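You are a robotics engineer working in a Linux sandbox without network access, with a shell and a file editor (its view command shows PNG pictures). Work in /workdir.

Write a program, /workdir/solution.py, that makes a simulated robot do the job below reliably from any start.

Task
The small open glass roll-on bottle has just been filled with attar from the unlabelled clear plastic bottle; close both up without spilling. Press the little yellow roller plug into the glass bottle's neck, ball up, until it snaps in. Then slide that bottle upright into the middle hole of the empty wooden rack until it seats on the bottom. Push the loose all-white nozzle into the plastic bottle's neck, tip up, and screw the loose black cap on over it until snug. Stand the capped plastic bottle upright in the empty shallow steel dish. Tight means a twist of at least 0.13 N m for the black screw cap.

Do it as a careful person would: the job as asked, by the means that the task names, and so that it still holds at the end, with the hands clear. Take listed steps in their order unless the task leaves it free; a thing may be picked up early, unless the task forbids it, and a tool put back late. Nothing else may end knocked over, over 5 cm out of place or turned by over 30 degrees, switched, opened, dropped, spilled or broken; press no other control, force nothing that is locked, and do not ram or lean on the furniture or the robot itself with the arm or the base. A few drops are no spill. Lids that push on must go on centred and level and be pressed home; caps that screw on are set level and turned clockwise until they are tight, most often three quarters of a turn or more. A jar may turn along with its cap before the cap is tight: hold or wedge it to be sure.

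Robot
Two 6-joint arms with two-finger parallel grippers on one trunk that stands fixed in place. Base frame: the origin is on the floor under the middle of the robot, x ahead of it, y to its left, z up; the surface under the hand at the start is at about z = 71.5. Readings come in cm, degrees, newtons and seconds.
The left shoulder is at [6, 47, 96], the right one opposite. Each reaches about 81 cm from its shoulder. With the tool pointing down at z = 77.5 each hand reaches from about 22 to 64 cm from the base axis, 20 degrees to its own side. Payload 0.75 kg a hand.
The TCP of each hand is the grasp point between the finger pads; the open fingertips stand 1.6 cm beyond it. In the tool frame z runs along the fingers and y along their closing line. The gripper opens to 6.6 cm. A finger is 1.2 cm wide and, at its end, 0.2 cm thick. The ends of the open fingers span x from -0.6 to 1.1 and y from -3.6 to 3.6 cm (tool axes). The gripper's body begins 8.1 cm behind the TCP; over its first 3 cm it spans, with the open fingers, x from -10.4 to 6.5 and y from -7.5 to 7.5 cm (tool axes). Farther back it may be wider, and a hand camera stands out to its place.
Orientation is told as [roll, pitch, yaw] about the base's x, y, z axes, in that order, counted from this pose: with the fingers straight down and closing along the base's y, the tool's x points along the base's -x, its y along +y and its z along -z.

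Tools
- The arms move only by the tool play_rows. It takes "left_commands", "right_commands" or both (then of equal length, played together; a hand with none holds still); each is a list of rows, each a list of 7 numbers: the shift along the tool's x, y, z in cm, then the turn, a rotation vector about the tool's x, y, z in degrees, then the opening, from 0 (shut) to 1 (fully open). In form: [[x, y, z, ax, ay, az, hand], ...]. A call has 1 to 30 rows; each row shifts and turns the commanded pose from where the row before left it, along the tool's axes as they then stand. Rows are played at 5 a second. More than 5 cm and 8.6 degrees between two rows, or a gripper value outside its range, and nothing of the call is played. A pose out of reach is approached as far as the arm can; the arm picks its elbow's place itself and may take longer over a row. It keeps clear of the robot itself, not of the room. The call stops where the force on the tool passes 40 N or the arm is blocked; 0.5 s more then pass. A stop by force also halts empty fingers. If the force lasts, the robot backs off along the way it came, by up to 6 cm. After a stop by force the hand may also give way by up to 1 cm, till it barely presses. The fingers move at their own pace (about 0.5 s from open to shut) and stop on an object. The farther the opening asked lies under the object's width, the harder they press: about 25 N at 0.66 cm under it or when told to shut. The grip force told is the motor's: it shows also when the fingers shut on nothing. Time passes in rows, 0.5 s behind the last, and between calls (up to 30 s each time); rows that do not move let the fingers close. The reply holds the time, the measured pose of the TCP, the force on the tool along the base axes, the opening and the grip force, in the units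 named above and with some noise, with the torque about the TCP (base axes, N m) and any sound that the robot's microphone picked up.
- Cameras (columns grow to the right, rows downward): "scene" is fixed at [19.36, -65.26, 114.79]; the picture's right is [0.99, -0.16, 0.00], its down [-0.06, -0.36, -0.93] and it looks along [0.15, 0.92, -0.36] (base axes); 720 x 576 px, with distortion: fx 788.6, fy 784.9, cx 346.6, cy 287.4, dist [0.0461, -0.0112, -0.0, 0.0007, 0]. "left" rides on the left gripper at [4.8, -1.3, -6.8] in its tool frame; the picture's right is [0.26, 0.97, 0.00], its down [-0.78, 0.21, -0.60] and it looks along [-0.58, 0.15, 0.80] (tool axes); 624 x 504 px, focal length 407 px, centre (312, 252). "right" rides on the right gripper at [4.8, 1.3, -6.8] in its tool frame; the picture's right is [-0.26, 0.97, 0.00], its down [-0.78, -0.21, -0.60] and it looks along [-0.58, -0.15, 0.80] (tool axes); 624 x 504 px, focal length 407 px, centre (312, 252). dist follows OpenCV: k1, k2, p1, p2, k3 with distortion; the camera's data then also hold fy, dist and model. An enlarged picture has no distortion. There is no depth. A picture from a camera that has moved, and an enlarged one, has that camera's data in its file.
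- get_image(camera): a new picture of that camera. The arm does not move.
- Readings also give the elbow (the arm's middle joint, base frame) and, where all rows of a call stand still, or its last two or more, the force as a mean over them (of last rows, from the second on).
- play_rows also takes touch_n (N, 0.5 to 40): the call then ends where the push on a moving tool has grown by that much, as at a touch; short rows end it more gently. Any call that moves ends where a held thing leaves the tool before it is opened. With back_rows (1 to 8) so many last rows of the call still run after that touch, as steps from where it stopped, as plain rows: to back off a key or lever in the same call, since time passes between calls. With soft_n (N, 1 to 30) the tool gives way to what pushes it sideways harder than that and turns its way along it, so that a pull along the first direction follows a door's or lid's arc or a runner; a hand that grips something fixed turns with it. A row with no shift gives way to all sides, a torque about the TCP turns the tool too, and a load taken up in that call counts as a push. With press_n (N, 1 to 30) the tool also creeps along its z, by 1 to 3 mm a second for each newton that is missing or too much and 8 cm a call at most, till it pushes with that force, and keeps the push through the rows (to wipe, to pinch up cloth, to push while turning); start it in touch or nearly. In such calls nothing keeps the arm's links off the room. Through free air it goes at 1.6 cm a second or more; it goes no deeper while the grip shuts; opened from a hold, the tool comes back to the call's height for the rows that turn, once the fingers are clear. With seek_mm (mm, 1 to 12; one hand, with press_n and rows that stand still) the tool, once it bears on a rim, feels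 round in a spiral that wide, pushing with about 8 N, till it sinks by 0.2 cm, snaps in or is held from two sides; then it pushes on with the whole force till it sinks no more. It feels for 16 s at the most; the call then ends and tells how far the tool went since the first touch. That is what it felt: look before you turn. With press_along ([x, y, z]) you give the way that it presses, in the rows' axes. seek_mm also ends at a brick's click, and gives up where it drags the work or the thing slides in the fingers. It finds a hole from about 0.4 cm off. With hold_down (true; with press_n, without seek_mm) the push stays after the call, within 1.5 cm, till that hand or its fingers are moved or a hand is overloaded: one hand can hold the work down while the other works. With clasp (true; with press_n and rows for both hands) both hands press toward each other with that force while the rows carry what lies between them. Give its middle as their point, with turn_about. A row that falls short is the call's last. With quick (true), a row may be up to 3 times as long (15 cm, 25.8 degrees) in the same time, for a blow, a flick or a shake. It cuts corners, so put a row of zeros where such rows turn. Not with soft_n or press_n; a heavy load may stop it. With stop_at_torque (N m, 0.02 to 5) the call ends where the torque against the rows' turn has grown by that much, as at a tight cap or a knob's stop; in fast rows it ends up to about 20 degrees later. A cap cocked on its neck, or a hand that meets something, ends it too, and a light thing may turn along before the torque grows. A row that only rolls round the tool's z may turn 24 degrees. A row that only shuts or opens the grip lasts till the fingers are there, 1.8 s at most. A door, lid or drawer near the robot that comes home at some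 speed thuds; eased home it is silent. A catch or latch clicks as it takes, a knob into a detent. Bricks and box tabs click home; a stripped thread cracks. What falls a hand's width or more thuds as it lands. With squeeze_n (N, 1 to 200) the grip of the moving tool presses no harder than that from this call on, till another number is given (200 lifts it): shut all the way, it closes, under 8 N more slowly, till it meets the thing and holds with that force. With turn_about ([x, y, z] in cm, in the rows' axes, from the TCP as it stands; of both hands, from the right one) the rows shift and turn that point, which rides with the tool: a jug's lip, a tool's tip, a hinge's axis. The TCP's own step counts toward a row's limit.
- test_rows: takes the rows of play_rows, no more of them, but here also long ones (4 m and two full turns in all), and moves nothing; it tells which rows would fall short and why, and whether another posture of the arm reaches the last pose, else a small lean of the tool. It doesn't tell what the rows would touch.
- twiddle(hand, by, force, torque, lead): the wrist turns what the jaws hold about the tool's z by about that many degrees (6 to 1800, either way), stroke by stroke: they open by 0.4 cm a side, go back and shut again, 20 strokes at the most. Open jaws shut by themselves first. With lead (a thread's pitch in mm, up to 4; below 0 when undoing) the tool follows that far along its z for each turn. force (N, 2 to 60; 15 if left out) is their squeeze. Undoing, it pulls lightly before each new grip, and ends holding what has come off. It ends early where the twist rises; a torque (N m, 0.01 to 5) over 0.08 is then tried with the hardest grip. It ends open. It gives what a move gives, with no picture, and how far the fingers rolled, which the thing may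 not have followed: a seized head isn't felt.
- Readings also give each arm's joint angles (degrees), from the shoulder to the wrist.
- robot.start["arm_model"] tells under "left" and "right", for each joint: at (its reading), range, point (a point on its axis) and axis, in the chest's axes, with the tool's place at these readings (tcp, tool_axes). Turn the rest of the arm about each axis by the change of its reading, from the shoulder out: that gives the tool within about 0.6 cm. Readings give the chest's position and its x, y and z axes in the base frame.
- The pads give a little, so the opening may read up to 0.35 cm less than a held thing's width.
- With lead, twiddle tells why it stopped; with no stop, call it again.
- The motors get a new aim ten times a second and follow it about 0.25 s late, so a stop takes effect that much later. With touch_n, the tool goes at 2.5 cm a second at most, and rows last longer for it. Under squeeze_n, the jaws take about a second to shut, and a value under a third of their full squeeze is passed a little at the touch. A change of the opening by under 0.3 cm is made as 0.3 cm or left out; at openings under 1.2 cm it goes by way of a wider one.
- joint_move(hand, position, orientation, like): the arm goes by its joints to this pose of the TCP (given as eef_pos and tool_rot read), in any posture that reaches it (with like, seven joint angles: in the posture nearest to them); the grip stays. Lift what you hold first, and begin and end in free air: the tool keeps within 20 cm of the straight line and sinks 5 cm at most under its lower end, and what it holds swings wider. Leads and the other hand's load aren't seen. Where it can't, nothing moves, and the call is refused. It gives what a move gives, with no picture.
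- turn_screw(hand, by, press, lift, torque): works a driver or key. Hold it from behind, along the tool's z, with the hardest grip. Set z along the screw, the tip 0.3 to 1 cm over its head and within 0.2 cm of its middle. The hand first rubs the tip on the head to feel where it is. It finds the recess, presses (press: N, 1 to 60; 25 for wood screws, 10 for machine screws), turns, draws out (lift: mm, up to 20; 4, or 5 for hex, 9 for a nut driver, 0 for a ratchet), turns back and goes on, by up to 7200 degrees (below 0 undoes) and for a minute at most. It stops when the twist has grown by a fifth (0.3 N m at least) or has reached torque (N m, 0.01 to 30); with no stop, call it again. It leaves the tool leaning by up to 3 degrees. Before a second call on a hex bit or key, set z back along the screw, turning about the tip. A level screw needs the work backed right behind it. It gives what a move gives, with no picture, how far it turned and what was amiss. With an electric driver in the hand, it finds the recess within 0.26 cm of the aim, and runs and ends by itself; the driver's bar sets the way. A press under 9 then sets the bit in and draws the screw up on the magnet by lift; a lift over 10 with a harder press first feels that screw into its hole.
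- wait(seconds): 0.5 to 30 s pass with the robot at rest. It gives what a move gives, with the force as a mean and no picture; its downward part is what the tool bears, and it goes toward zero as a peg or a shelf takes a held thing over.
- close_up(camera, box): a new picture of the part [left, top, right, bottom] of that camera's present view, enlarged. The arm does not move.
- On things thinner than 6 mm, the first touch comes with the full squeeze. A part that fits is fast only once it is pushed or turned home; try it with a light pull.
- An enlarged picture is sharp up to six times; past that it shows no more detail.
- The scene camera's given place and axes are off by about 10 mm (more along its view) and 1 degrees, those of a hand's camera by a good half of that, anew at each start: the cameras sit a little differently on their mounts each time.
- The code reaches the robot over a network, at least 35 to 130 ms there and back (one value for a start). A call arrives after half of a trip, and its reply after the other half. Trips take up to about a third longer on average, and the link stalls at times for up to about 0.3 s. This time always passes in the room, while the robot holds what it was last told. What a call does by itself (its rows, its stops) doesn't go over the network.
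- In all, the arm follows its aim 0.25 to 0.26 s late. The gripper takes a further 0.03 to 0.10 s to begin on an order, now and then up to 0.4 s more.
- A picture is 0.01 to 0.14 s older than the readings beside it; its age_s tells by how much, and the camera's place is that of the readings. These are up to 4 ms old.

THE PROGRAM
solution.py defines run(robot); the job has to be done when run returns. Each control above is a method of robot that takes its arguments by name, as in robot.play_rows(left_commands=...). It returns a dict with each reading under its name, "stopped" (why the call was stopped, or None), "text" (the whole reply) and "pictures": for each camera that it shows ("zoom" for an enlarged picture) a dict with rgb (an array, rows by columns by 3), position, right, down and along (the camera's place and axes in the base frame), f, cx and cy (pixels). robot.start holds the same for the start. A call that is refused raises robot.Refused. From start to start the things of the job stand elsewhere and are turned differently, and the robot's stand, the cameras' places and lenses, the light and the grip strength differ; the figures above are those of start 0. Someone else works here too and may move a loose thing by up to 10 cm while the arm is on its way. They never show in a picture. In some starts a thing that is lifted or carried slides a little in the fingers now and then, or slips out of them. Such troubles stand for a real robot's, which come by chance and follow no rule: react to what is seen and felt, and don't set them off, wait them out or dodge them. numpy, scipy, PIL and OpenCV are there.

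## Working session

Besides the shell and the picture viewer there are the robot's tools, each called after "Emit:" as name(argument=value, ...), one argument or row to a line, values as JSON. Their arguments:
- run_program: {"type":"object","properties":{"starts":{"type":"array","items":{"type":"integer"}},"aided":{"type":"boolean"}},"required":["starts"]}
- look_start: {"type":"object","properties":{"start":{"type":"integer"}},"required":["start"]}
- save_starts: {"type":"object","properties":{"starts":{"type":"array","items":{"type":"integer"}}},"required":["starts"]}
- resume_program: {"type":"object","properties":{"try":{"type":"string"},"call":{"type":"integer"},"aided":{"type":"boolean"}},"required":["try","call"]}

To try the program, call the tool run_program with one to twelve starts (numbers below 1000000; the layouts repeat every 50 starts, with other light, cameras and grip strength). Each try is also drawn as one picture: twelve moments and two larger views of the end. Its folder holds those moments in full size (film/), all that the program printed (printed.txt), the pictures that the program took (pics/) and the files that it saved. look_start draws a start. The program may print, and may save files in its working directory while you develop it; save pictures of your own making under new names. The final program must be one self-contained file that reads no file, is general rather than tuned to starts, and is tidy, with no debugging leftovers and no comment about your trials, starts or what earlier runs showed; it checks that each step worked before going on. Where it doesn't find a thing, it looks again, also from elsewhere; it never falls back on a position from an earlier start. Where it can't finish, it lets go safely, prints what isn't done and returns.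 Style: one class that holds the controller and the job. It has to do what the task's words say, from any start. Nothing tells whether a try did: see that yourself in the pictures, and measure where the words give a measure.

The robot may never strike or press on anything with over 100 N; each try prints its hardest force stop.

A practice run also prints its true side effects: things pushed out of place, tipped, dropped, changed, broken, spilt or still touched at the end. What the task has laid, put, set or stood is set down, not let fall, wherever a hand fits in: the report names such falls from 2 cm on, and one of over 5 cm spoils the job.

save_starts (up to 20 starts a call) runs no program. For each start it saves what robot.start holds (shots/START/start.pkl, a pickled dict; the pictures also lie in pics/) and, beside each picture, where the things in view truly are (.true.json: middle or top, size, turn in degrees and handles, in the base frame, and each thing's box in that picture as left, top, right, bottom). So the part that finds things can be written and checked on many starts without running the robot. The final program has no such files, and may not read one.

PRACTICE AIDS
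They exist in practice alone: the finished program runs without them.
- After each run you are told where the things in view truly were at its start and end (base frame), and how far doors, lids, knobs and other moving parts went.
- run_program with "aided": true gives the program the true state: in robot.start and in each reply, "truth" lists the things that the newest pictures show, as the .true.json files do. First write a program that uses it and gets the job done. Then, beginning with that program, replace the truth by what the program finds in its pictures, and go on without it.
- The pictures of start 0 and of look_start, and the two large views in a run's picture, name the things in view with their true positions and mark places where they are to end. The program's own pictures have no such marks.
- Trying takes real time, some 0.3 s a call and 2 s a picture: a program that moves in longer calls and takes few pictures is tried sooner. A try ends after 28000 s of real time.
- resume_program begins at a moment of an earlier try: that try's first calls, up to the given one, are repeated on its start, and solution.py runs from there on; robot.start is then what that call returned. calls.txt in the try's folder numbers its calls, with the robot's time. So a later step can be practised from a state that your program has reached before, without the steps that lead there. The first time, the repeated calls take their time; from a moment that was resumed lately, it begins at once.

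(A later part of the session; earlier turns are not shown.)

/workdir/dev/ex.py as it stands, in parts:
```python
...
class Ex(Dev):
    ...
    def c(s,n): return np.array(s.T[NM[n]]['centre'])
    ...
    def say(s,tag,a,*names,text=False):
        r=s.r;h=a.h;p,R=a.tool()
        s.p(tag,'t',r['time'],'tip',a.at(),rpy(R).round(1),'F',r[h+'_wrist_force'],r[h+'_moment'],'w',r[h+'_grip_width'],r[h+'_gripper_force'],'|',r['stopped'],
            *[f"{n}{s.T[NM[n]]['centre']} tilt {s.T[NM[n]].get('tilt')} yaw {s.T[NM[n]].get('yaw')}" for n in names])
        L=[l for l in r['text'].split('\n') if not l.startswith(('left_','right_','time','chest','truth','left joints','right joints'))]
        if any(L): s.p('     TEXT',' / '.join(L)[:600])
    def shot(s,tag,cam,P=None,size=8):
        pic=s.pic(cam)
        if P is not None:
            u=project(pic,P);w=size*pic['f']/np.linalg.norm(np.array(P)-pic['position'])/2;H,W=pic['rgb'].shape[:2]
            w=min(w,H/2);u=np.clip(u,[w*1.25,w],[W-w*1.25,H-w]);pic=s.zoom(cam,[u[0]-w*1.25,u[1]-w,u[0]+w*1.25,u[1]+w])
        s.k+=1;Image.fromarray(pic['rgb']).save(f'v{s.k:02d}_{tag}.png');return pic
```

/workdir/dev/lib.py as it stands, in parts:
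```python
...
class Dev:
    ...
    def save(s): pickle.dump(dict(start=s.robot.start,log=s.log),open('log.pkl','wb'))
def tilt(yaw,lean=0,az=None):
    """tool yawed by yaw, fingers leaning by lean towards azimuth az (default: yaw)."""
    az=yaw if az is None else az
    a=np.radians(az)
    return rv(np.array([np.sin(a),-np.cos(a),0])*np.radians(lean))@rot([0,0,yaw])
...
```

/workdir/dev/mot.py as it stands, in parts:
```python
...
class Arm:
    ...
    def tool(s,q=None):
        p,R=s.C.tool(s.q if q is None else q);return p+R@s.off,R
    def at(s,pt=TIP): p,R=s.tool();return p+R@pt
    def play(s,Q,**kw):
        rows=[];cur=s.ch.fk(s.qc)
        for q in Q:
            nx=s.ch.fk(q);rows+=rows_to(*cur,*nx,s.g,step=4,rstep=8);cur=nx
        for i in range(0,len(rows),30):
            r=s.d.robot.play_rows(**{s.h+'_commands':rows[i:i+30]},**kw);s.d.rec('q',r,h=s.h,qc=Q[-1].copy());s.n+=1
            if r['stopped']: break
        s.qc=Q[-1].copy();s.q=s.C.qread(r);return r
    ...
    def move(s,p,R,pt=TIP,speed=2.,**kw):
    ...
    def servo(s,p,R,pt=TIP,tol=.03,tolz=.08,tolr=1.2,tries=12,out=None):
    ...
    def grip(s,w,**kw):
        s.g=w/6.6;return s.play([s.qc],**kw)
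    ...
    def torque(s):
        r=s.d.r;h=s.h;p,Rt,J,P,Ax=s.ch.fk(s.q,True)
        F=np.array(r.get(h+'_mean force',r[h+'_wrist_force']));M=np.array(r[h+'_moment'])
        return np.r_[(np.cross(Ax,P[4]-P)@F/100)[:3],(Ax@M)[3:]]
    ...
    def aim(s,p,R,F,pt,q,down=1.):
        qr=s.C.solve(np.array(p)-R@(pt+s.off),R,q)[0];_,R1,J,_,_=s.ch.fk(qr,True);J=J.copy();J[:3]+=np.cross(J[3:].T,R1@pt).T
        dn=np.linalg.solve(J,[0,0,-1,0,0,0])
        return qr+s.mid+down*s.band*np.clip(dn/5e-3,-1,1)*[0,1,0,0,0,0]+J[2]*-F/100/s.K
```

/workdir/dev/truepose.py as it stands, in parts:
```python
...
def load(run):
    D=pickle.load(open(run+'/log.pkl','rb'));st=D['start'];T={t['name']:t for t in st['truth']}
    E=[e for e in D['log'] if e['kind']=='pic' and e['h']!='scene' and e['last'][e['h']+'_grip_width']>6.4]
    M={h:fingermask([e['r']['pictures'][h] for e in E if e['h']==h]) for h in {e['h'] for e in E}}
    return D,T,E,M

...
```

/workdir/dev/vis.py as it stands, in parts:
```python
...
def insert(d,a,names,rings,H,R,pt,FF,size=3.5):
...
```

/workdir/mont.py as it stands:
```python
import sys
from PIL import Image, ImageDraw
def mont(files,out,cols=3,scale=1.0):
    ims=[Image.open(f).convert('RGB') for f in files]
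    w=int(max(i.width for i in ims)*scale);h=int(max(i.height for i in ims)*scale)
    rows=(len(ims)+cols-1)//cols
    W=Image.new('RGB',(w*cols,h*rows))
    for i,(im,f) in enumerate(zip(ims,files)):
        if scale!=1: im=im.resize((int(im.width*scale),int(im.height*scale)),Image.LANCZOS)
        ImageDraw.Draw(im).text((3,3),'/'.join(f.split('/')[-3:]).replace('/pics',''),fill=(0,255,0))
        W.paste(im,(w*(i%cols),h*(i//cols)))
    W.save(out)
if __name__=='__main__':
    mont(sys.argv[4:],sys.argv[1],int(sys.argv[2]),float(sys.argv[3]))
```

Emit:
resume_program(
  try="019_start2",
  call=107,
  aided=true,
)

```text
start 2: the program crashed; ended at 149 s after 15 calls; force stops 0; side effects: none; picture: runs/021_start2/film.png
truly, at the start (base frame, cm): roller plug middle [38.0, 11.0, 72.3], turned -90.0 degrees; roll-on bottle middle [31.4, 4.3, 74.8], turned -174.0 degrees; third rack hole top [48.0, 11.0, 72.3], turned -90.0 degrees; plain plastic bottle middle [28.3, -2.3, 76.1], turned 171.0 degrees; steel drip dish middle [44.1, -6.0, 72.4], turned 89.0 degrees; black screw cap middle [33.0, -11.0, 72.8], turned -90.0 degrees; white nozzle middle [33.0, 15.0, 72.6], turned -90.0 degrees; tester card middle [53.0, -14.0, 71.5], turned -95.0 degrees; small glass beaker middle [54.0, -28.0, 74.4], turned -90.0 degrees; bottle rack middle [48.0, 11.0, 73.0], turned -90.0 degrees; small steel funnel middle [64.0, -23.5, 73.5], turned -90.0 degrees
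truly, at the end (base frame, cm): roller plug middle [37.0, 12.6, 72.4], turned -100.0 degrees; roll-on bottle middle [40.3, 12.0, 72.4], turned -99.0 degrees; third rack hole top [48.0, 11.0, 72.3], turned -90.0 degrees; plain plastic bottle middle [29.1, -3.6, 76.1], turned -179.0 degrees; steel drip dish middle [44.1, -6.0, 72.4], turned 89.0 degrees; black screw cap middle [33.0, -11.0, 72.8], turned -90.0 degrees; white nozzle middle [29.1, -3.6, 80.7], turned -89.0 degrees; tester card middle [53.0, -14.0, 71.5], turned -95.0 degrees; bottle rack middle [48.0, 11.0, 73.0], turned -90.0 degrees; small glass beaker middle [54.0, -28.0, 74.4], turned -90.0 degrees; small steel funnel middle [64.0, -23.5, 73.5], turned -90.0 degrees; sponge middle [56.0, -39.5, 72.8]; tester card middle [31.0, -50.0, 71.5], turned -90.0 degrees; felt pen middle [51.4, 26.1, 71.9], turned 8.0 degrees; syringe plunger middle [58.4, 25.3, 72.4], slid to -0.0 (shut 0.0, open 5.8); rose water atomiser middle [74.0, -29.0, 75.8], turned -90.0 degrees
truly, parts that move: kitchen scale tare button slides from 0 (shut) to 2 (open) mm: -0 at the start, -0 to -0 on the way, -0 at the end; syringe plunger slides from 0 (shut) to 58 (open) mm: -0 at the start, -0 to -0 on the way, -0 at the end
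jm left [ 25  45 100] [0. 0. 0.] -> [25.16, 44.92, 99.67] [0.0, 0.7, -0.5] [11.7, -1.3, 2.7] 134.7 None
jm right [ 30 -15  92] [0. 0. 0.] -> [29.79, -15.59, 91.53] [-1.1, 0.6, 0.0] [-8.5, -11.8, -0.3] 136.5 None
Traceback (most recent call last):
  File "solution.py", line 12, in run
    a.move([cp[0],cp[1],72.7],R,pt,speed=.5);a.servo([cp[0],cp[1],72.6],R,pt,tol=.05,tolz=.1);v=look(d,a,'precap',cp,6);keep(d,v)
                                                                                                                        ~~~~^^^^^
  File "/workdir/dev/vis.py", line 92, in keep
    d.k+=1;Image.fromarray(im).save(f'v{d.k:02d}_{v.tag}.png')
           ~~~~~~~~~~~~~~~^^^^
AttributeError: 'NoneType' object has no attribute '__array_interface__'
```

```bash
cd /workdir && sed -i "s/^    im=None$/    im=v.rgb.copy()/" dev/vis.py && grep -n "im=v.rgb.copy()" dev/vis.py
```

```text
57:    im=v.rgb.copy() if im is None else im
90:    im=v.rgb.copy()
```

Emit:
resume_program(
  try="019_start2",
  call=107,
  aided=true,
)

```text
start 2: the program ran to its end; ended at 202 s after 74 calls; force stops 0; side effects: musk bottle/cap is still touched; picture: runs/022_start2/film.png
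truly, at the start (base frame, cm): roller plug middle [38.0, 11.0, 72.3], turned -90.0 degrees; roll-on bottle middle [31.4, 4.3, 74.8], turned -174.0 degrees; third rack hole top [48.0, 11.0, 72.3], turned -90.0 degrees; plain plastic bottle middle [28.3, -2.3, 76.1], turned 171.0 degrees; steel drip dish middle [44.1, -6.0, 72.4], turned 89.0 degrees; black screw cap middle [33.0, -11.0, 72.8], turned -90.0 degrees; white nozzle middle [33.0, 15.0, 72.6], turned -90.0 degrees; tester card middle [53.0, -14.0, 71.5], turned -95.0 degrees; small glass beaker middle [54.0, -28.0, 74.4], turned -90.0 degrees; bottle rack middle [48.0, 11.0, 73.0], turned -90.0 degrees; small steel funnel middle [64.0, -23.5, 73.5], turned -90.0 degrees
truly, at the end (base frame, cm): roller plug middle [37.0, 12.6, 72.4], turned -100.0 degrees; roll-on bottle middle [40.3, 12.0, 72.4], turned -99.0 degrees; third rack hole top [48.0, 11.0, 72.3], turned -90.0 degrees; plain plastic bottle middle [29.2, -3.3, 76.1], turned 149.0 degrees; steel drip dish middle [44.1, -6.0, 72.4], turned 89.0 degrees; black screw cap middle [29.2, -3.3, 81.0], turned 106.0 degrees; white nozzle middle [29.2, -3.3, 80.7], turned -123.0 degrees; bottle rack middle [48.0, 11.0, 73.0], turned -90.0 degrees; tester card middle [53.0, -14.0, 71.5], turned -95.0 degrees; small glass beaker middle [54.0, -28.0, 74.4], turned -90.0 degrees; felt pen middle [51.4, 26.1, 71.9], turned 8.0 degrees; small steel funnel middle [64.0, -23.5, 73.5], turned -90.0 degrees; syringe plunger middle [58.4, 25.3, 72.4], slid to -0.0 (shut 0.0, open 5.8)
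truly, parts that move: kitchen scale tare button slides from 0 (shut) to 2 (open) mm: -0 at the start, -0 to -0 on the way, -0 at the end; syringe plunger slides from 0 (shut) to 58 (open) mm: -0 at the start, -0 to -0 on the way, -0 at the end
jm left [ 25  45 100] [0. 0. 0.] -> [25.16, 44.92, 99.67] [0.0, 0.7, -0.5] [11.7, -1.3, 2.7] 134.7 None
jm right [ 30 -15  92] [0. 0. 0.] -> [29.79, -15.59, 91.53] [-1.1, 0.6, 0.0] [-8.5, -11.8, -0.3] 136.5 None
```

```bash
cd /workdir && cat runs/022_start2/o.txt | cut -c1-300; ls runs/022_start2
```

```text
[ 33.  -11.   72.8] [29.1 -3.6 76.1]
grip t 149.1 tip [ 32.9  -11.12  72.71] [-0.1 -0.2 50.2] F [-5.6, -8.6, 2.0] [0.33, -0.17, 0.02] w 2.44 33.1 | None cap[33.0, -11.0, 72.8] tilt 0 yaw -90.0
     TEXT stops so far: 1, the hardest at 40 N
pt [0.16 0.   2.89]
neck [29.07 -3.63 71.5 ] 0.5912839808975738
over t 167.5 tip [29.2  -3.55 82.95] [   0.5   -0.2 -145.2] F [-3.8, -7.0, 3.6] [-0.09, 0.15, -0.01] w 2.44 32.6 | None cap[29.0, -3.6, 83.1] tilt 0 yaw 74.0 plastic[29.1, -3.6, 76.1] tilt 0 yaw -179.0
     TEXT stops so far: 1, the hardest at 40 N
down [-0.03 -0.    0.85] t 168.6 tip [29.16 -3.54 82.71] [   0.4   -0.3 -145.2] F [-2.2, -3.1, 3.8] [-0.47, 0.12, -0.03] w 2.44 32.9 | None cap[28.9, -3.5, 82.8] tilt 0 yaw 74.0 plastic[29.1, -3.6, 76.1] tilt 0 yaw -179.0
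     TEXT stops so far: 1, the hardest at 40 N
down [0.02 0.03 0.61] t 170.2 tip [29.21 -3.5  82.47] [   0.4   -0.3 -145.2] F [-1.8, -1.7, 4.9] [-0.47, 0.14, 0.0] w 2.44 33.1 | None cap[29.0, -3.5, 82.6] tilt 0 yaw 74.0 plastic[29.1, -3.6, 76.1] tilt 0 yaw -179.0
     TEXT stops so far: 1, the hardest at 40 N
down [0.02 0.19 0.4 ] t 171.8 tip [29.21 -3.35 82.26] [   0.1   -0.  -144.8] F [3.0, 5.8, 5.6] [-0.45, 0.12, -0.03] w 2.44 32.9 | None cap[29.0, -3.4, 82.4] tilt 0 yaw 74.0 plastic[29.1, -3.6, 76.1] tilt 0 yaw -179.0
     TEXT stops so far: 1, the hardest at 40 N
down [0.02 0.18 0.32] t 173.4 tip [29.21 -3.36 82.18] [  -0.     0.1 -144.8] F [2.3, 5.2, 5.9] [-0.45, 0.13, 0.01] w 2.44 33.0 | None cap[29.0, -3.4, 82.3] tilt 0 yaw 74.0 plastic[29.1, -3.6, 76.1] tilt 0 yaw -179.0
     TEXT stops so far: 1, the hardest at 40 N
down [0.02 0.18 0.25] t 175.0 tip [29.21 -3.36 82.11] [  -0.     0.1 -144.8] F [1.3, 3.8, 9.8] [-0.56, 0.22, -0.03] w 2.44 32.8 | None cap[29.0, -3.4, 82.2] tilt 0 yaw 74.0 plastic[29.1, -3.6, 76.1] tilt 0 yaw -179.0
     TEXT stops so far: 1, the hardest at 40 N
turn 185 [0.16 0.04 0.17] q6 0.6 t 177.3 tip [29.38 -3.57 82.03] [  -0.1    0.1 -174.4] F [-4.5, -8.6, 8.8] [0.3, -0.13, 0.06] w 2.44 32.8 | None cap[29.1, -3.5, 82.2] tilt 1 yaw 45.0 plastic[29.1, -3.7, 76.1] tilt 0 yaw 179.0
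     TEXT stops so far: 1, the hardest at 40 N
turn 155 [ 0.03 -0.28 -0.5 ] q6 0.0 t 179.7 tip [29.24 -3.95 81.36] [  0.8   0.1 155. ] F [-0.3, -3.0, 3.8] [-0.01, 0.1, -0.01] w 2.44 32.8 | None cap[29.0, -3.8, 81.5] tilt 2 yaw 14.0 plastic[29.0, -3.7, 76.1] tilt 1 yaw 179.0
     TEXT stops so far: 1, the hardest at 40 N
turn 125 [-0.09 -0.13 -0.78] q6 0.4 t 182.1 tip [29.07 -3.87 81.08] [  0.3   0.2 125.5] F [-4.2, -10.5, 7.6] [-0.06, -0.02, 0.08] w 2.44 32.9 | None cap[28.9, -3.6, 81.3] tilt 2 yaw -16.0 plastic[28.8, -3.7, 76.1] tilt 1 yaw 170.0
     TEXT stops so far: 1, the hardest at 40 N
turn 95 [-0.15 -0.05 -0.81] q6 0.1 t 184.7 tip [28.94 -3.82 81.05] [-0.   0.1 95.4] F [-8.6, -16.4, 9.8] [-0.02, -0.01, -0.02] w 2.44 32.7 | None cap[28.9, -3.5, 81.2] tilt 1 yaw -46.0 plastic[28.8, -3.5, 76.1] tilt 1 yaw 166.0
     TEXT stops so far: 1, the hardest at 40 N
turn 65 [-0.14  0.04 -0.82] q6 0.2 t 187.1 tip [28.87 -3.72 81.04] [-0.   0.  65.4] F [-3.3, -4.2, 10.7] [-0.44, 0.25, -0.07] w 2.44 33.0 | None cap[29.0, -3.5, 81.2] tilt 1 yaw -76.0 plastic[28.9, -3.4, 76.1] tilt 1 yaw 161.0
     TEXT stops so far: 1, the hardest at 40 N
turn 35 [-0.05  0.16 -0.87] q6 0.3 t 189.5 tip [28.91 -3.56 80.99] [ 0.1 -0.1 35.5] F [-1.4, -3.7, 12.0] [-0.14, -0.03, 0.06] w 2.44 32.9 | None cap[29.1, -3.4, 81.2] tilt 1 yaw -106.0 plastic[29.1, -3.3, 76.1] tilt 1 yaw 155.0
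     TEXT stops so far: 1, the hardest at 40 N
turn 5 [-0.02  0.22 -0.9 ] q6 0.2 t 192.0 tip [28.91 -3.42 80.96] [ 0.1 -0.1  5.4] F [2.3, 8.0, 13.3] [-0.6, 0.22, 0.04] w 2.44 33.0 | None cap[29.1, -3.4, 81.1] tilt 1 yaw -136.0 plastic[29.1, -3.3, 76.1] tilt 1 yaw 153.0
     TEXT stops so far: 1, the hardest at 40 N
turn -25 [ 0.03  0.35 -0.95] q6 0.3 t 194.5 tip [28.96 -3.23 80.91] [  0.3  -0.  -24.5] F [4.9, 9.7, 11.8] [-0.15, 0.09, 0.1] w 2.41 33.1 | None cap[29.1, -3.3, 81.1] tilt 1 yaw -166.0 plastic[29.1, -3.3, 76.1] tilt 1 yaw 152.0
     TEXT stops so far: 1, the hardest at 40 N
turn -55 [ 0.07  0.35 -0.99] q6 0.4 t 196.8 tip [29.05 -3.17 80.87] [  0.1   0.2 -54.5] F [6.3, 13.3, 12.5] [-0.54, 0.34, 0.07] w 2.41 32.9 | None cap[29.1, -3.3, 81.1] tilt 1 yaw 164.0 plastic[29.2, -3.3, 76.1] tilt 0 yaw 151.0
     TEXT stops so far: 1, the hardest at 40 N
turn -85 [ 0.14  0.33 -1.02] q6 0.6 t 199.2 tip [29.2  -3.16 80.84] [ -0.1   0.2 -84.5] F [4.5, 10.0, 11.5] [-0.33, 0.31, 0.01] w 2.41 33.0 | None cap[29.1, -3.3, 81.0] tilt 0 yaw 134.0 plastic[29.2, -3.3, 76.1] tilt 0 yaw 150.0
     TEXT stops so far: 1, the hardest at 40 N
turn -115 [ 0.17  0.29 -1.04] q6 2.6 t 201.7 tip [29.3  -3.21 80.82] [  -0.2    0.3 -112.6] F [5.3, 8.6, 12.2] [-0.3, 0.32, 0.01] w 2.41 33.0 | None cap[29.2, -3.3, 81.0] tilt 0 yaw 106.0 plastic[29.2, -3.3, 76.1] tilt 0 yaw 149.0
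     TEXT stops so far: 1, the hardest at 40 N
calls.txt
film
film.png
log.pkl
o.txt
pics
printed.txt
solution.py
v01_precap.png
v02_cap.png
v03_neck.png
v04_down.png
v05_down.png
v06_down.png
v07_down.png
v08_down.png
v09_turn.png
v10_turn.png
v11_turn.png
v12_turn.png
v13_turn.png
v14_turn.png
v15_turn.png
v16_turn.png
v17_turn.png
v18_turn.png
v19_turn.png
```

```bash
cd /workdir && R=runs/022_start2 && python3 mont.py m1.png 4 0.7 $R/v01* $R/v02* $R/v03* $R/v04* $R/v08* $R/v10* $R/v11* $R/v19*; tail -n 3 $R/calls.txt
```

```text
179 201.7 s play_rows
180 201.8 s get_image
181 201.9 s close_up
```

View /workdir/m1.png

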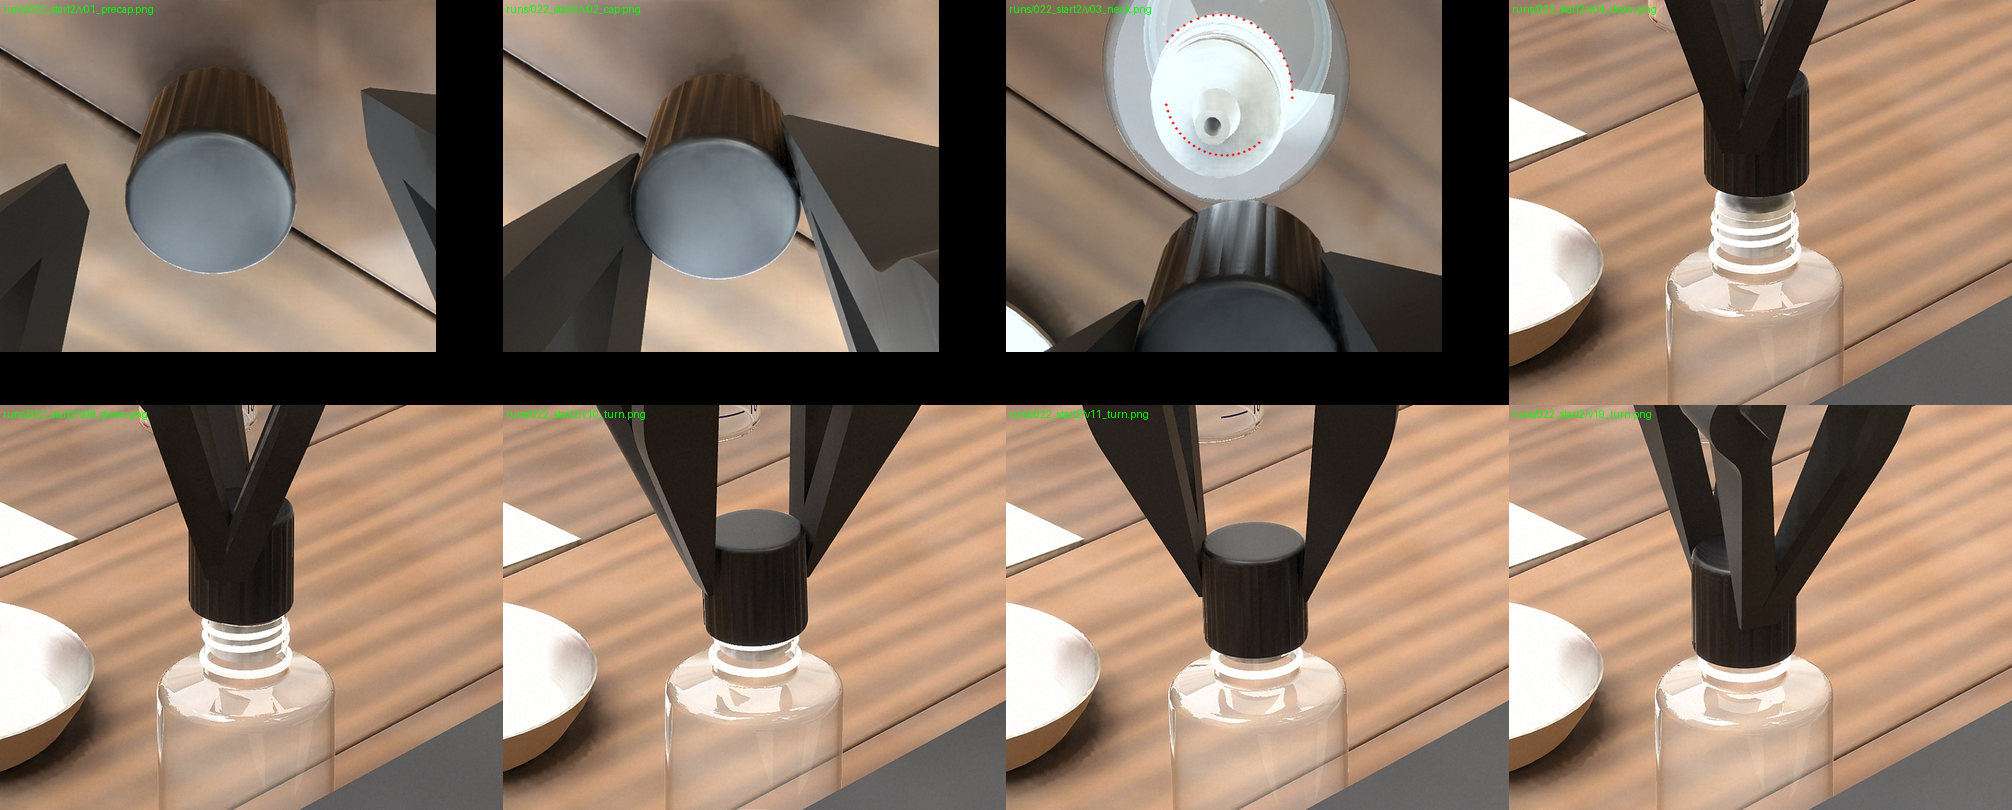

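```bash
cd /workdir
cat > solution.py <<'E'
import sys; sys.path.insert(0,'/workdir/dev')
from ex import *
from vis import *
def run(robot):
    np.set_printoptions(precision=2)
    L=pickle.load(open('/workdir/runs/022_start2/log.pkl','rb'))['log'];e=[e for e in L if e['kind']=='q'][-1]
    S=2;d=Ex(robot,S);h='right';a=Arm(d,h,S);a.qc=e['qc'];a.g=0
    pt=np.array([0.1,0,2.89]);q=a.qc.copy();q[5]-=np.radians(5);a.play([q]);c=a.at(pt)
    a.play([a.aim(c,a.tool()[1],0,pt,a.q)]*2);a.grip(4);d.say('open',a,'cap','plastic')
    for y in(-50,10,70,130,180): a.move(c,tilt(y),pt)
    d.say('back',a,'cap','plastic');c[:2]=d.c('cap')[:2];a.servo(c,tilt(y),pt,tol=.05,tolz=.2);a.grip(0);d.say('shut',a,'cap','plastic')
    for F in(3,3,3,3,3,3,3,3,6,6,9,9,12,12,15,15,17,17):
        z0=a.at(pt)[2];Q=[]
        for w in range(3):
            y-=5;Q.append(a.aim(np.r_[c[:2],z0-.2],tilt(y),F,pt,a.q+[0,0,0,0,0,np.radians(5*(w+1))]))
        r=a.play(Q+[Q[-1]]*2);d.say('F%d turn %d %s q6 %.2f tau %.2f'%(F,y,a.at(pt)-c,np.degrees(a.qc[5]-a.q[5]),a.torque()[5]),a,'cap','plastic')
        if r['stopped']: break
    d.shot('end','scene',c,10)
    d.save()
E
```

```text
(no output)
```

Emit:
resume_program(
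  try="022_start2",
  call=179,
  aided=true,
)

```text
start 2: the program ran to its end; ended at 261 s after 40 calls; force stops 0; side effects: musk bottle/cap is still touched; picture: runs/023_start2/film.png
truly, at the start (base frame, cm): roller plug middle [38.0, 11.0, 72.3], turned -90.0 degrees; roll-on bottle middle [31.4, 4.3, 74.8], turned -174.0 degrees; third rack hole top [48.0, 11.0, 72.3], turned -90.0 degrees; plain plastic bottle middle [28.3, -2.3, 76.1], turned 171.0 degrees; steel drip dish middle [44.1, -6.0, 72.4], turned 89.0 degrees; black screw cap middle [33.0, -11.0, 72.8], turned -90.0 degrees; white nozzle middle [33.0, 15.0, 72.6], turned -90.0 degrees; tester card middle [53.0, -14.0, 71.5], turned -95.0 degrees; small glass beaker middle [54.0, -28.0, 74.4], turned -90.0 degrees; bottle rack middle [48.0, 11.0, 73.0], turned -90.0 degrees; small steel funnel middle [64.0, -23.5, 73.5], turned -90.0 degrees
truly, at the end (base frame, cm): roller plug middle [37.0, 12.6, 72.4], turned -100.0 degrees; roll-on bottle middle [40.3, 12.0, 72.4], turned -99.0 degrees; third rack hole top [48.0, 11.0, 72.3], turned -90.0 degrees; plain plastic bottle middle [28.6, -2.6, 76.1], turned 13.0 degrees; steel drip dish middle [44.1, -6.0, 72.4], turned 89.0 degrees; black screw cap middle [28.7, -2.6, 81.1], turned -161.0 degrees; white nozzle middle [28.7, -2.6, 80.7], turned -138.0 degrees; bottle rack middle [48.0, 11.0, 73.0], turned -90.0 degrees; tester card middle [53.0, -14.0, 71.5], turned -95.0 degrees; small glass beaker middle [54.0, -28.0, 74.4], turned -90.0 degrees; felt pen middle [51.4, 26.1, 71.9], turned 8.0 degrees; syringe plunger middle [58.4, 25.3, 72.4], slid to -0.0 (shut 0.0, open 5.8); small steel funnel middle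 [64.0, -23.5, 73.5], turned -90.0 degrees
truly, parts that move: kitchen scale tare button slides from 0 (shut) to 2 (open) mm: -0 at the start, -0 to -0 on the way, -0 at the end; syringe plunger slides from 0 (shut) to 58 (open) mm: -0 at the start, -0 to -0 on the way, -0 at the end
```

```bash
cd /workdir && grep -v "TEXT stops so far: 1, the hardest at 40 N$" runs/023_start2/o.txt | cut -c1-300
```

```text
open t 204.7 tip [28.97 -2.52 81.78] [  -0.8    1.7 -106.1] F [-7.1, -12.8, 1.7] [0.41, -0.21, -0.04] w 4.0 0.1 | None cap[28.7, -2.6, 81.7] tilt 13 yaw 111.0 plastic[28.9, -2.4, 76.1] tilt 0 yaw 134.0
back t 219.1 tip [29.24 -2.65 81.88] [   0.1   -0.2 -179.8] F [8.1, 14.8, -1.3] [-0.01, 0.13, -0.09] w 4.0 0.1 | None cap[28.7, -2.6, 81.7] tilt 14 yaw 112.0 plastic[28.9, -2.4, 76.1] tilt 0 yaw 134.0
shut t 229.8 tip [29.   -2.51 82.05] [  -0.1    0.5 -179.9] F [7.7, 15.3, 0.1] [-0.46, 0.29, -0.01] w 2.55 33.4 | None cap[28.8, -2.3, 81.8] tilt 13 yaw 112.0 plastic[28.9, -2.2, 76.2] tilt 2 yaw 134.0
F3 turn 165 [-0.12  0.01 -0.09] q6 2.57 tau -0.04 t 231.5 tip [28.78 -2.64 81.93] [ -0.    0.1 165.3] F [4.3, 8.0, 10.6] [-0.49, 0.35, 0.03] w 2.55 32.8 | None cap[28.6, -2.4, 81.6] tilt 13 yaw 98.0 plastic[28.9, -2.2, 76.1] tilt 0 yaw 120.0
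F3 turn 150 [-0.21  0.   -0.13] q6 3.05 tau -0.09 t 233.2 tip [28.67 -2.7  81.89] [ -0.1  -0.1 150.7] F [-6.4, -12.9, 7.4] [0.4, -0.08, 0.11] w 2.55 33.4 | None cap[28.6, -2.4, 81.6] tilt 12 yaw 83.0 plastic[28.8, -2.3, 76.1] tilt 0 yaw 104.0
F3 turn 135 [-0.22 -0.03 -0.18] q6 2.89 tau -0.12 t 234.9 tip [28.63 -2.78 81.84] [ -0.1  -0.1 135.5] F [1.2, 5.0, 12.3] [-0.49, 0.36, 0.11] w 2.55 32.9 | None cap[28.6, -2.5, 81.5] tilt 12 yaw 67.0 plastic[28.8, -2.4, 76.1] tilt 0 yaw 88.0
F3 turn 120 [-0.32 -0.04 -0.22] q6 2.65 tau -0.06 t 236.6 tip [28.49 -2.83 81.81] [  0.   -0.2 120.3] F [-1.1, -3.8, 10.7] [-0.29, 0.38, 0.06] w 2.55 33.2 | None cap[28.5, -2.5, 81.5] tilt 11 yaw 52.0 plastic[28.7, -2.5, 76.1] tilt 0 yaw 73.0
F3 turn 105 [-0.36 -0.03 -0.22] q6 2.54 tau -0.01 t 238.3 tip [28.4  -2.83 81.8 ] [  0.    0.  105.4] F [-5.2, -9.3, 9.9] [0.15, 0.26, 0.03] w 2.55 33.2 | None cap[28.4, -2.5, 81.5] tilt 11 yaw 36.0 plastic[28.7, -2.6, 76.1] tilt 0 yaw 58.0
F3 turn 90 [-0.45  0.03 -0.25] q6 2.82 tau -0.11 t 240.0 tip [28.25 -2.78 81.78] [ 0.1 -0.2 90.7] F [-4.3, -5.1, 11.2] [-0.4, 0.25, 0.1] w 2.55 33.2 | None cap[28.4, -2.5, 81.5] tilt 10 yaw 21.0 plastic[28.5, -2.6, 76.1] tilt 0 yaw 44.0
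F3 turn 75 [-0.49  0.07 -0.3 ] q6 2.44 tau -0.01 t 241.7 tip [28.16 -2.73 81.72] [ 0.1 -0.1 75.4] F [-5.5, -9.3, 9.5] [0.08, 0.27, 0.03] w 2.55 33.1 | None cap[28.4, -2.5, 81.4] tilt 9 yaw 6.0 plastic[28.5, -2.6, 76.1] tilt 0 yaw 29.0
F3 turn 60 [-0.37  0.06 -0.42] q6 2.78 tau -0.07 t 243.3 tip [28.23 -2.72 81.6 ] [ 0.2 -0.1 60.5] F [0.4, 3.9, 12.0] [-0.34, 0.25, 0.07] w 2.52 33.5 | None cap[28.4, -2.5, 81.3] tilt 7 yaw -10.0 plastic[28.5, -2.6, 76.1] tilt 0 yaw 20.0
F6 turn 45 [-0.31  0.09 -0.5 ] q6 2.59 tau 0.02 t 245.0 tip [28.24 -2.66 81.52] [ 0.2  0.1 45.2] F [0.4, 1.0, 15.6] [-0.39, 0.55, -0.01] w 2.44 33.0 | None cap[28.5, -2.5, 81.3] tilt 3 yaw -26.0 plastic[28.6, -2.7, 76.1] tilt 2 yaw 20.0
F6 turn 30 [-0.2   0.12 -0.5 ] q6 2.90 tau -0.01 t 246.7 tip [28.32 -2.58 81.52] [ 0.2  0.1 30.5] F [-4.7, -9.1, 13.0] [0.36, 0.12, 0.03] w 2.44 33.5 | None cap[28.6, -2.5, 81.3] tilt 3 yaw -41.0 plastic[28.6, -2.7, 76.1] tilt 2 yaw 19.0
F9 turn 15 [-0.15  0.12 -0.53] q6 2.86 tau -0.01 t 248.4 tip [28.35 -2.53 81.5 ] [ 0.  -0.1 15.6] F [0.3, 1.7, 21.0] [-0.23, 0.28, 0.01] w 2.44 32.9 | None cap[28.6, -2.5, 81.3] tilt 2 yaw -56.0 plastic[28.6, -2.7, 76.1] tilt 2 yaw 18.0
F9 turn 0 [-0.07  0.13 -0.57] q6 2.76 tau -0.08 t 250.0 tip [28.42 -2.47 81.45] [-0.  -0.1  0.5] F [5.3, 11.4, 21.6] [-0.36, 0.22, 0.07] w 2.44 33.0 | None cap[28.7, -2.5, 81.2] tilt 2 yaw -71.0 plastic[28.7, -2.7, 76.1] tilt 2 yaw 17.0
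F12 turn -15 [-0.05  0.09 -0.61] q6 2.97 tau -0.05 t 251.7 tip [28.45 -2.46 81.41] [  0.1  -0.1 -14.4] F [0.6, 1.5, 22.5] [0.15, -0.22, 0.05] w 2.44 32.7 | None cap[28.7, -2.5, 81.2] tilt 2 yaw -86.0 plastic[28.6, -2.7, 76.1] tilt 1 yaw 16.0
F12 turn -30 [-0.    0.1  -0.64] q6 3.06 tau -0.05 t 253.5 tip [28.52 -2.4  81.38] [  0.1   0.  -29.4] F [0.4, 0.5, 22.6] [0.31, -0.27, 0.05] w 2.44 33.3 | None cap[28.7, -2.6, 81.2] tilt 1 yaw -101.0 plastic[28.6, -2.6, 76.1] tilt 1 yaw 15.0
F15 turn -45 [ 0.02  0.07 -0.69] q6 2.86 tau -0.05 t 255.2 tip [28.57 -2.38 81.33] [ -0.   -0.1 -44.6] F [3.1, 7.1, 28.7] [0.02, -0.12, 0.05] w 2.44 33.1 | None cap[28.7, -2.6, 81.1] tilt 1 yaw -116.0 plastic[28.6, -2.6, 76.1] tilt 1 yaw 15.0
F15 turn -60 [-0.02  0.06 -0.72] q6 3.01 tau -0.10 t 256.9 tip [28.57 -2.35 81.3 ] [ -0.1  -0.1 -59.4] F [2.8, 4.9, 28.1] [-0.09, -0.12, 0.09] w 2.44 32.6 | None cap[28.7, -2.6, 81.1] tilt 1 yaw -131.0 plastic[28.6, -2.6, 76.1] tilt 0 yaw 14.0
F17 turn -75 [-0.01  0.05 -0.74] q6 2.44 tau 0.05 t 258.6 tip [28.64 -2.35 81.28] [  0.2  -0.1 -74.9] F [0.8, 2.2, 30.8] [0.14, 0.04, -0.04] w 2.44 32.7 | None cap[28.7, -2.6, 81.1] tilt 0 yaw -146.0 plastic[28.6, -2.6, 76.1] tilt 0 yaw 14.0
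F17 turn -90 [ 0.06  0.02 -0.76] q6 2.67 tau 0.04 t 260.2 tip [28.75 -2.37 81.26] [  0.1  -0.1 -89.8] F [2.7, 5.6, 31.3] [-0.25, 0.14, -0.05] w 2.44 33.3 | None cap[28.7, -2.6, 81.1] tilt 0 yaw -161.0 plastic[28.6, -2.6, 76.1] tilt 0 yaw 14.0
```

```bash
cd /workdir
grep -n "" runs/022_start2/calls.txt | sed -n 108,150p | awk '{printf "%s %s %s; ", $1,$2,$4}'; python3 - <<'E'
import pickle
L=pickle.load(open('/workdir/runs/022_start2/log.pkl','rb'))['log']
print([ (i+108,e['kind']) for i,e in enumerate(L)][25:45])
print([e for e in L if e['kind']=='q'][-1]['r']['text'][:1200])
E
```

```text
108:108 134.7 joint_move; 109:109 136.5 joint_move; 110:110 136.6 get_image; 111:111 136.8 get_image; 112:112 139.5 play_rows; 113:113 140.6 play_rows; 114:114 142.4 play_rows; 115:115 143.3 play_rows; 116:116 144.1 play_rows; 117:117 145.8 play_rows; 118:118 146.6 play_rows; 119:119 146.8 close_up; 120:120 148.0 play_rows; 121:121 149.1 wait; 122:122 149.2 close_up; 123:123 151.7 play_rows; 124:124 153.6 play_rows; 125:125 154.7 wait; 126:126 154.8 close_up; 127:127 156.1 play_rows; 128:128 159.2 play_rows; 129:129 162.3 play_rows; 130:130 164.8 play_rows; 131:131 165.8 play_rows; 132:132 166.7 play_rows; 133:133 167.5 play_rows; 134:134 168.6 play_rows; 135:135 168.7 get_image; 136:136 168.9 close_up; 137:137 170.2 play_rows; 138:138 170.3 get_image; 139:139 170.5 close_up; 140:140 171.8 play_rows; 141:141 171.9 get_image; 142:142 172.1 close_up; 143:143 173.4 play_rows; 144:144 173.5 get_image; 145:145 173.7 close_up; 146:146 175.0 play_rows; 147:147 175.1 get_image; 148:148 175.3 close_up; 149:149 177.3 play_rows; 150:150 177.5 get_image; [(133, 'q'), (134, 'q'), (135, 'pic'), (136, 'zoom'), (137, 'q'), (138, 'pic'), (139, 'zoom'), (140, 'q'), (141, 'pic'), (142, 'zoom'), (143,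 'q'), (144, 'pic'), (145, 'zoom'), (146, 'q'), (147, 'pic'), (148, 'zoom'), (149, 'q'), (150, 'pic'), (151, 'zoom'), (152, 'q')]
time: 201.7
left_eef_pos: [24.88, 45.03, 99.72]
left_tool_rot: [-0.1, 0.8, -0.1]
left_wrist_force: [0.3, -0.2, -0.5]
left_mean force: [1.2, -0.26, -0.17]
left_moment: [0.0, -0.03, -0.02]
left_grip_width: 2.99
left_gripper_force: 0.1
left_joint angles: [5.8, -30.9, 0.0, 130.7, 0.2, 81.0, 5.7]
left_elbow: [-4.19, 47.98, 124.79]
right_eef_pos: [28.38, -2.22, 82.47]
right_tool_rot: [1.6, 3.8, -110.5]
right_wrist_force: [5.3, 8.6, 12.2]
right_mean force: [4.99, 9.66, 13.0]
right_moment: [-0.3, 0.32, 0.01]
right_grip_width: 2.41
right_gripper_force: 33.0
right_joint angles: [63.9, 35.9, 0.0, 82.9, -1.4, 57.3, 175.1]
right_elbow: [15.92, -26.9, 116.8]
right joints allow a turn about the tool's z of: [0.0, -350.0]
chest position: [-0.01, -0.01, 96.01]
chest axes: [[1.0, 0.0, 0.0001], [0.0, 1.0, 0.0], [-0.0001, 0.0, 1.0]]
stops so far: 1, the hardest at 40 N
```

```bash
cd /workdir && sed -i "s/if not l.startswith(('left_','right_','time','chest','truth',/if not l.startswith(('stops so','left_','right_','time','chest','truth',/" dev/ex.py && cat > solution.py <<'E'
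import sys; sys.path.insert(0,'/workdir/dev')
from ex import *
from vis import *
def run(robot):
    np.set_printoptions(precision=2)
    L=pickle.load(open('/workdir/runs/022_start2/log.pkl','rb'))['log'];e=L[133-108]
    S=2;d=Ex(robot,S);h='right';a=Arm(d,h,S);a.qc=e['qc'];a.g=0
    pt=np.array([0.16,0,2.89]);top=np.array([29.07,-3.63,80.65]);y=215;R=tilt(y)
    for i in range(5):
        z0=a.at(pt)[2];a.play([a.aim(np.r_[top[:2],z0-.4],R,0,pt,a.q)]*2)
    d.say('down %s'%(a.at(pt)-top),a,'cap','plastic')
    for stroke,FF in enumerate(([0]*7,[0]*4+[3]*3,[3,6,9,12,15,17,17])):
        for F in FF:
            z0=a.at(pt)[2];Q=[]
            for w in range(6):
                y-=7.5;Q.append(a.aim(np.r_[top[:2],z0-.2],tilt(y),F,pt,a.q+[0,0,0,0,0,np.radians(7.5*(w+1))]))
            r=a.play(Q+[Q[-1]]*2);d.say('F%d turn %d %s q6 %.2f tau %.2f'%(F,y,a.at(pt)-top,np.degrees(a.qc[5]-a.q[5]),a.torque()[5]),a,'cap','plastic')
            if r['stopped']: d.save();return
        d.shot('end','scene',top,8)
        c=a.at(pt);a.play([a.aim(c-[0,0,.1],tilt(y),0,pt,a.q)]*2);a.grip(4);d.say('open',a,'cap','plastic');top[:2]=d.c('cap')[:2]
        if stroke==2: break
        for y in(-30,40,100,160,215): a.move(c,tilt(y),pt)
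        c[:2]=top[:2];a.servo(c,tilt(y),pt,tol=.06,tolz=.2);a.grip(0);d.say('shut',a,'cap','plastic')
    a.move(c+[0,0,4],tilt(y),pt)
    d.save()
E
```

```text
(no output)
```

Emit:
resume_program(
  try="022_start2",
  call=133,
  aided=true,
)

```text
start 2: the program ran to its end; ended at 273 s after 66 calls; force stops 0; side effects: none; picture: runs/024_start2/film.png
truly, at the start (base frame, cm): roller plug middle [38.0, 11.0, 72.3], turned -90.0 degrees; roll-on bottle middle [31.4, 4.3, 74.8], turned -174.0 degrees; third rack hole top [48.0, 11.0, 72.3], turned -90.0 degrees; plain plastic bottle middle [28.3, -2.3, 76.1], turned 171.0 degrees; steel drip dish middle [44.1, -6.0, 72.4], turned 89.0 degrees; black screw cap middle [33.0, -11.0, 72.8], turned -90.0 degrees; white nozzle middle [33.0, 15.0, 72.6], turned -90.0 degrees; tester card middle [53.0, -14.0, 71.5], turned -95.0 degrees; small glass beaker middle [54.0, -28.0, 74.4], turned -90.0 degrees; bottle rack middle [48.0, 11.0, 73.0], turned -90.0 degrees; small steel funnel middle [64.0, -23.5, 73.5], turned -90.0 degrees
truly, at the end (base frame, cm): roller plug middle [37.0, 12.6, 72.4], turned -100.0 degrees; roll-on bottle middle [40.3, 12.0, 72.4], turned -99.0 degrees; third rack hole top [48.0, 11.0, 72.3], turned -90.0 degrees; plain plastic bottle middle [34.5, -4.2, 76.1], turned 75.0 degrees; steel drip dish middle [44.1, -6.0, 72.4], turned 89.0 degrees; white nozzle middle [34.5, -4.2, 80.7], turned 158.0 degrees; bottle rack middle [48.0, 11.0, 73.0], turned -90.0 degrees; black screw cap middle [23.0, -27.9, 72.8], turned -127.0 degrees; felt pen middle [51.4, 26.1, 71.9], turned 8.0 degrees; tester card middle [53.0, -14.0, 71.5], turned -95.0 degrees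; syringe plunger middle [58.4, 25.3, 72.4], slid to -0.0 (shut 0.0, open 5.8)
truly, parts that move: kitchen scale tare button slides from 0 (shut) to 2 (open) mm: -0 at the start, -0 to -0 on the way, -0 at the end; syringe plunger slides from 0 (shut) to 58 (open) mm: -0 at the start, -0 to -0 on the way, -0 at the end
```

```bash
cd /workdir && cat runs/024_start2/o.txt | sed 's/tip \[[^]]*\] \[[^]]*\]//' | cut -c1-300
```

```text
down [0.11 0.23 0.26] t 172.8  F [2.1, 3.7, 7.2] [-0.51, 0.2, -0.03] w 2.44 32.8 | None cap[29.0, -3.3, 82.2] tilt 0 yaw 74.0 plastic[29.1, -3.6, 76.1] tilt 0 yaw -179.0
F0 turn 170 [ 0.18 -0.04  0.25] q6 0.20 tau -0.06 t 175.1  F [-2.3, -7.5, 7.1] [-0.3, 0.07, 0.05] w 2.44 33.2 | None cap[29.1, -3.5, 82.2] tilt 0 yaw 29.0 plastic[28.9, -3.7, 76.1] tilt 0 yaw 176.0
F0 turn 125 [ 0.04 -0.04  0.28] q6 0.23 tau -0.10 t 177.4  F [-1.6, -3.2, 8.9] [-0.33, 0.2, 0.09] w 2.44 32.8 | None cap[29.1, -3.5, 82.2] tilt 0 yaw -16.0 plastic[28.7, -3.5, 76.1] tilt 0 yaw 167.0
F0 turn 80 [-0.09  0.03  0.25] q6 0.41 tau -0.09 t 179.7  F [-6.7, -14.3, 7.2] [-0.06, 0.01, 0.09] w 2.44 33.1 | None cap[29.0, -3.5, 82.2] tilt 0 yaw -60.0 plastic[28.7, -3.2, 76.1] tilt 0 yaw 137.0
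F0 turn 35 [-0.15  0.2   0.24] q6 0.25 tau -0.13 t 181.9  F [-1.2, 1.6, 8.8] [-0.51, 0.24, 0.12] w 2.44 33.0 | None cap[29.0, -3.4, 82.2] tilt 0 yaw -105.0 plastic[29.0, -2.9, 76.1] tilt 0 yaw 92.0
F0 turn -10 [-0.11  0.42  0.22] q6 0.37 tau -0.09 t 184.2  F [-0.8, -0.4, 4.9] [0.42, -0.17, 0.1] w 2.41 33.1 | None cap[29.0, -3.2, 82.2] tilt 1 yaw -151.0 plastic[29.3, -2.9, 76.1] tilt 0 yaw 54.0
F0 turn -55 [0.17 0.49 0.2 ] q6 0.25 tau -0.01 t 186.5  F [2.7, 5.6, 5.8] [0.12, 0.04, 0.02] w 2.41 32.8 | None cap[29.2, -3.2, 82.2] tilt 1 yaw 164.0 plastic[29.6, -3.2, 76.1] tilt 0 yaw 38.0
F0 turn -100 [0.36 0.36 0.12] q6 0.23 tau 0.00 t 188.8  F [9.7, 17.8, 9.4] [-0.49, 0.2, -0.02] w 2.44 32.7 | None cap[29.3, -3.3, 82.2] tilt 2 yaw 119.0 plastic[29.6, -3.6, 76.1] tilt 0 yaw 18.0
open t 191.4  F [-9.6, -18.5, 0.4] [0.43, -0.19, 0.02] w 4.03 0.0 | None cap[29.0, -3.0, 81.6] tilt 32 yaw 119.0 plastic[29.6, -3.6, 76.1] tilt 0 yaw 17.0
shut t 209.6  F [7.8, 15.0, -1.8] [0.17, 0.0, -0.02] w 0.0 23.9 | None cap[32.2, -13.0, 73.3] tilt 28 yaw -72.0 plastic[33.9, -4.0, 76.1] tilt 0 yaw 74.0
F0 turn 170 [-0.15 -0.22 -0.42] q6 0.50 tau -0.09 t 211.9  F [-5.0, -11.4, 1.6] [0.18, -0.15, 0.09] w 0.0 23.6 | None cap[23.0, -27.8, 72.8] tilt 89 yaw -127.0 plastic[33.9, -4.0, 76.1] tilt 0 yaw 74.0
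F0 turn 125 [-0.23 -0.43 -1.1 ] q6 0.42 tau -0.06 t 214.2  F [-6.3, -14.8, 2.2] [-0.07, 0.03, 0.06] w 0.0 23.8 | None cap[23.0, -27.9, 72.8] tilt 89 yaw -127.0 plastic[33.9, -4.0, 76.1] tilt 0 yaw 74.0
F0 turn 80 [-0.28 -0.21 -1.74] q6 0.23 tau -0.08 t 216.5  F [-3.7, -6.3, 3.2] [-0.47, 0.09, 0.06] w 0.0 23.6 | None cap[23.0, -27.9, 72.8] tilt 89 yaw -127.0 plastic[33.9, -4.0, 76.1] tilt 0 yaw 74.0
F0 turn 35 [-0.27 -0.04 -2.37] q6 0.01 tau -0.03 t 218.8  F [3.9, 7.9, 4.1] [-0.34, 0.23, 0.02] w 0.0 23.8 | None cap[23.0, -27.9, 72.8] tilt 89 yaw -127.0 plastic[33.9, -4.0, 76.1] tilt 0 yaw 74.0
F3 turn -10 [-0.29 -0.31 -3.48] q6 0.02 tau 0.03 t 221.1  F [2.1, 3.6, 3.4] [-0.1, 0.11, -0.03] w 0.0 23.4 | None cap[23.0, -27.9, 72.8] tilt 89 yaw -127.0 plastic[33.9, -4.0, 76.1] tilt 0 yaw 74.0
F3 turn -55 [-0.21 -0.32 -4.6 ] q6 0.40 tau 0.04 t 223.4  F [1.6, 1.2, 3.2] [-0.05, 0.11, -0.04] w 0.0 23.6 | None cap[23.0, -27.9, 72.8] tilt 89 yaw -127.0 plastic[33.9, -4.0, 76.1] tilt 0 yaw 74.0
F3 turn -100 [-0.19 -0.47 -5.68] q6 0.30 tau 0.05 t 225.6  F [-2.0, -6.2, 3.2] [0.16, 0.03, -0.04] w 0.0 23.3 | None cap[23.0, -27.9, 72.8] tilt 89 yaw -127.0 plastic[33.9, -4.0, 76.1] tilt 0 yaw 74.0
open t 228.4  F [3.5, 7.7, 2.8] [-0.31, 0.2, -0.02] w 4.0 0.0 | None cap[23.0, -27.9, 72.8] tilt 89 yaw -127.0 plastic[34.3, -4.2, 76.1] tilt 0 yaw 74.0
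shut t 255.8  F [3.8, 8.9, -5.5] [-0.49, 0.14, 0.03] w 0.0 25.1 | None cap[23.0, -27.9, 72.8] tilt 89 yaw -127.0 plastic[34.5, -4.2, 76.1] tilt 0 yaw 75.0
F3 turn 170 [-1.68 15.92 -3.06] q6 -34.36 tau -0.09 t 256.9  F [-4.7, -14.2, 1.5] [0.37, -0.25, 0.08] w 0.0 25.9 | None cap[23.0, -27.9, 72.8] tilt 89 yaw -127.0 plastic[34.5, -4.2, 76.1] tilt 0 yaw 75.0
     TEXT right hand out of reach, approached as far as the arm can: row 2 (row 2: the arm would meet the robot's body; short by 0.8 cm and 1.0 degrees)
F6 turn 125 [-1.69 15.96 -3.03] q6 10.51 tau -0.13 t 257.8  F [-5.2, -14.0, 1.6] [0.34, -0.21, 0.12] w 0.0 25.6 | None cap[23.0, -27.9, 72.8] tilt 89 yaw -127.0 plastic[34.5, -4.2, 76.1] tilt 0 yaw 75.0
     TEXT right hand out of reach, approached as far as the arm can: row 1 (row 1: the arm would meet the robot's body; short by 2.5 cm and 4.0 degrees)
F9 turn 80 [-1.87 15.65 -2.92] q6 9.83 tau -0.07 t 260.1  F [-3.3, -8.0, 0.1] [0.33, -0.2, 0.07] w 0.0 25.7 | None cap[23.0, -27.9, 72.8] tilt 89 yaw -127.0 plastic[34.5, -4.2, 76.1] tilt 0 yaw 75.0
F12 turn 35 [-2.03 15.43 -2.92] q6 39.03 tau 0.07 t 261.4  F [-2.6, -9.0, -1.3] [0.44, -0.1, -0.06] w 0.0 25.8 | None cap[23.0, -27.9, 72.8] tilt 89 yaw -127.0 plastic[34.5, -4.2, 76.1] tilt 0 yaw 75.0
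     TEXT right hand out of reach, approached as far as the arm can: row 3 (row 3: the arm would meet the robot's body; short by 0.1 cm and 8.0 degrees)
F15 turn -10 [-2.11 15.14 -2.91] q6 69.22 tau -0.08 t 262.6  F [0.8, 2.4, -2.6] [0.14, -0.11, 0.08] w 0.0 26.1 | None cap[23.0, -27.9, 72.8] tilt 89 yaw -127.0 plastic[34.5, -4.2, 76.1] tilt 0 yaw 75.0
     TEXT right hand out of reach, approached as far as the arm can: row 3 (row 3: the arm would meet the robot's body; short by 0.1 cm and 7.0 degrees)
F17 turn -55 [-2.21 14.89 -2.88] q6 69.07 tau -0.04 t 264.9  F [2.5, 6.5, -2.8] [-0.13, 0.07, 0.04] w 0.0 25.5 | None cap[23.0, -27.9, 72.8] tilt 89 yaw -127.0 plastic[34.5, -4.2, 76.1] tilt 0 yaw 75.0
F17 turn -100 [-2.23 15.02 -2.84] q6 69.48 tau 0.03 t 267.2  F [-2.8, -7.4, -2.6] [0.23, -0.04, -0.02] w 0.0 25.7 | None cap[23.0, -27.9, 72.8] tilt 89 yaw -127.0 plastic[34.5, -4.2, 76.1] tilt 0 yaw 75.0
open t 270.7  F [-3.9, -15.8, 1.6] [0.01, 0.06, 0.0] w 4.0 0.1 | None cap[23.0, -27.9, 72.8] tilt 89 yaw -127.0 plastic[34.5, -4.2, 76.1] tilt 0 yaw 75.0
```

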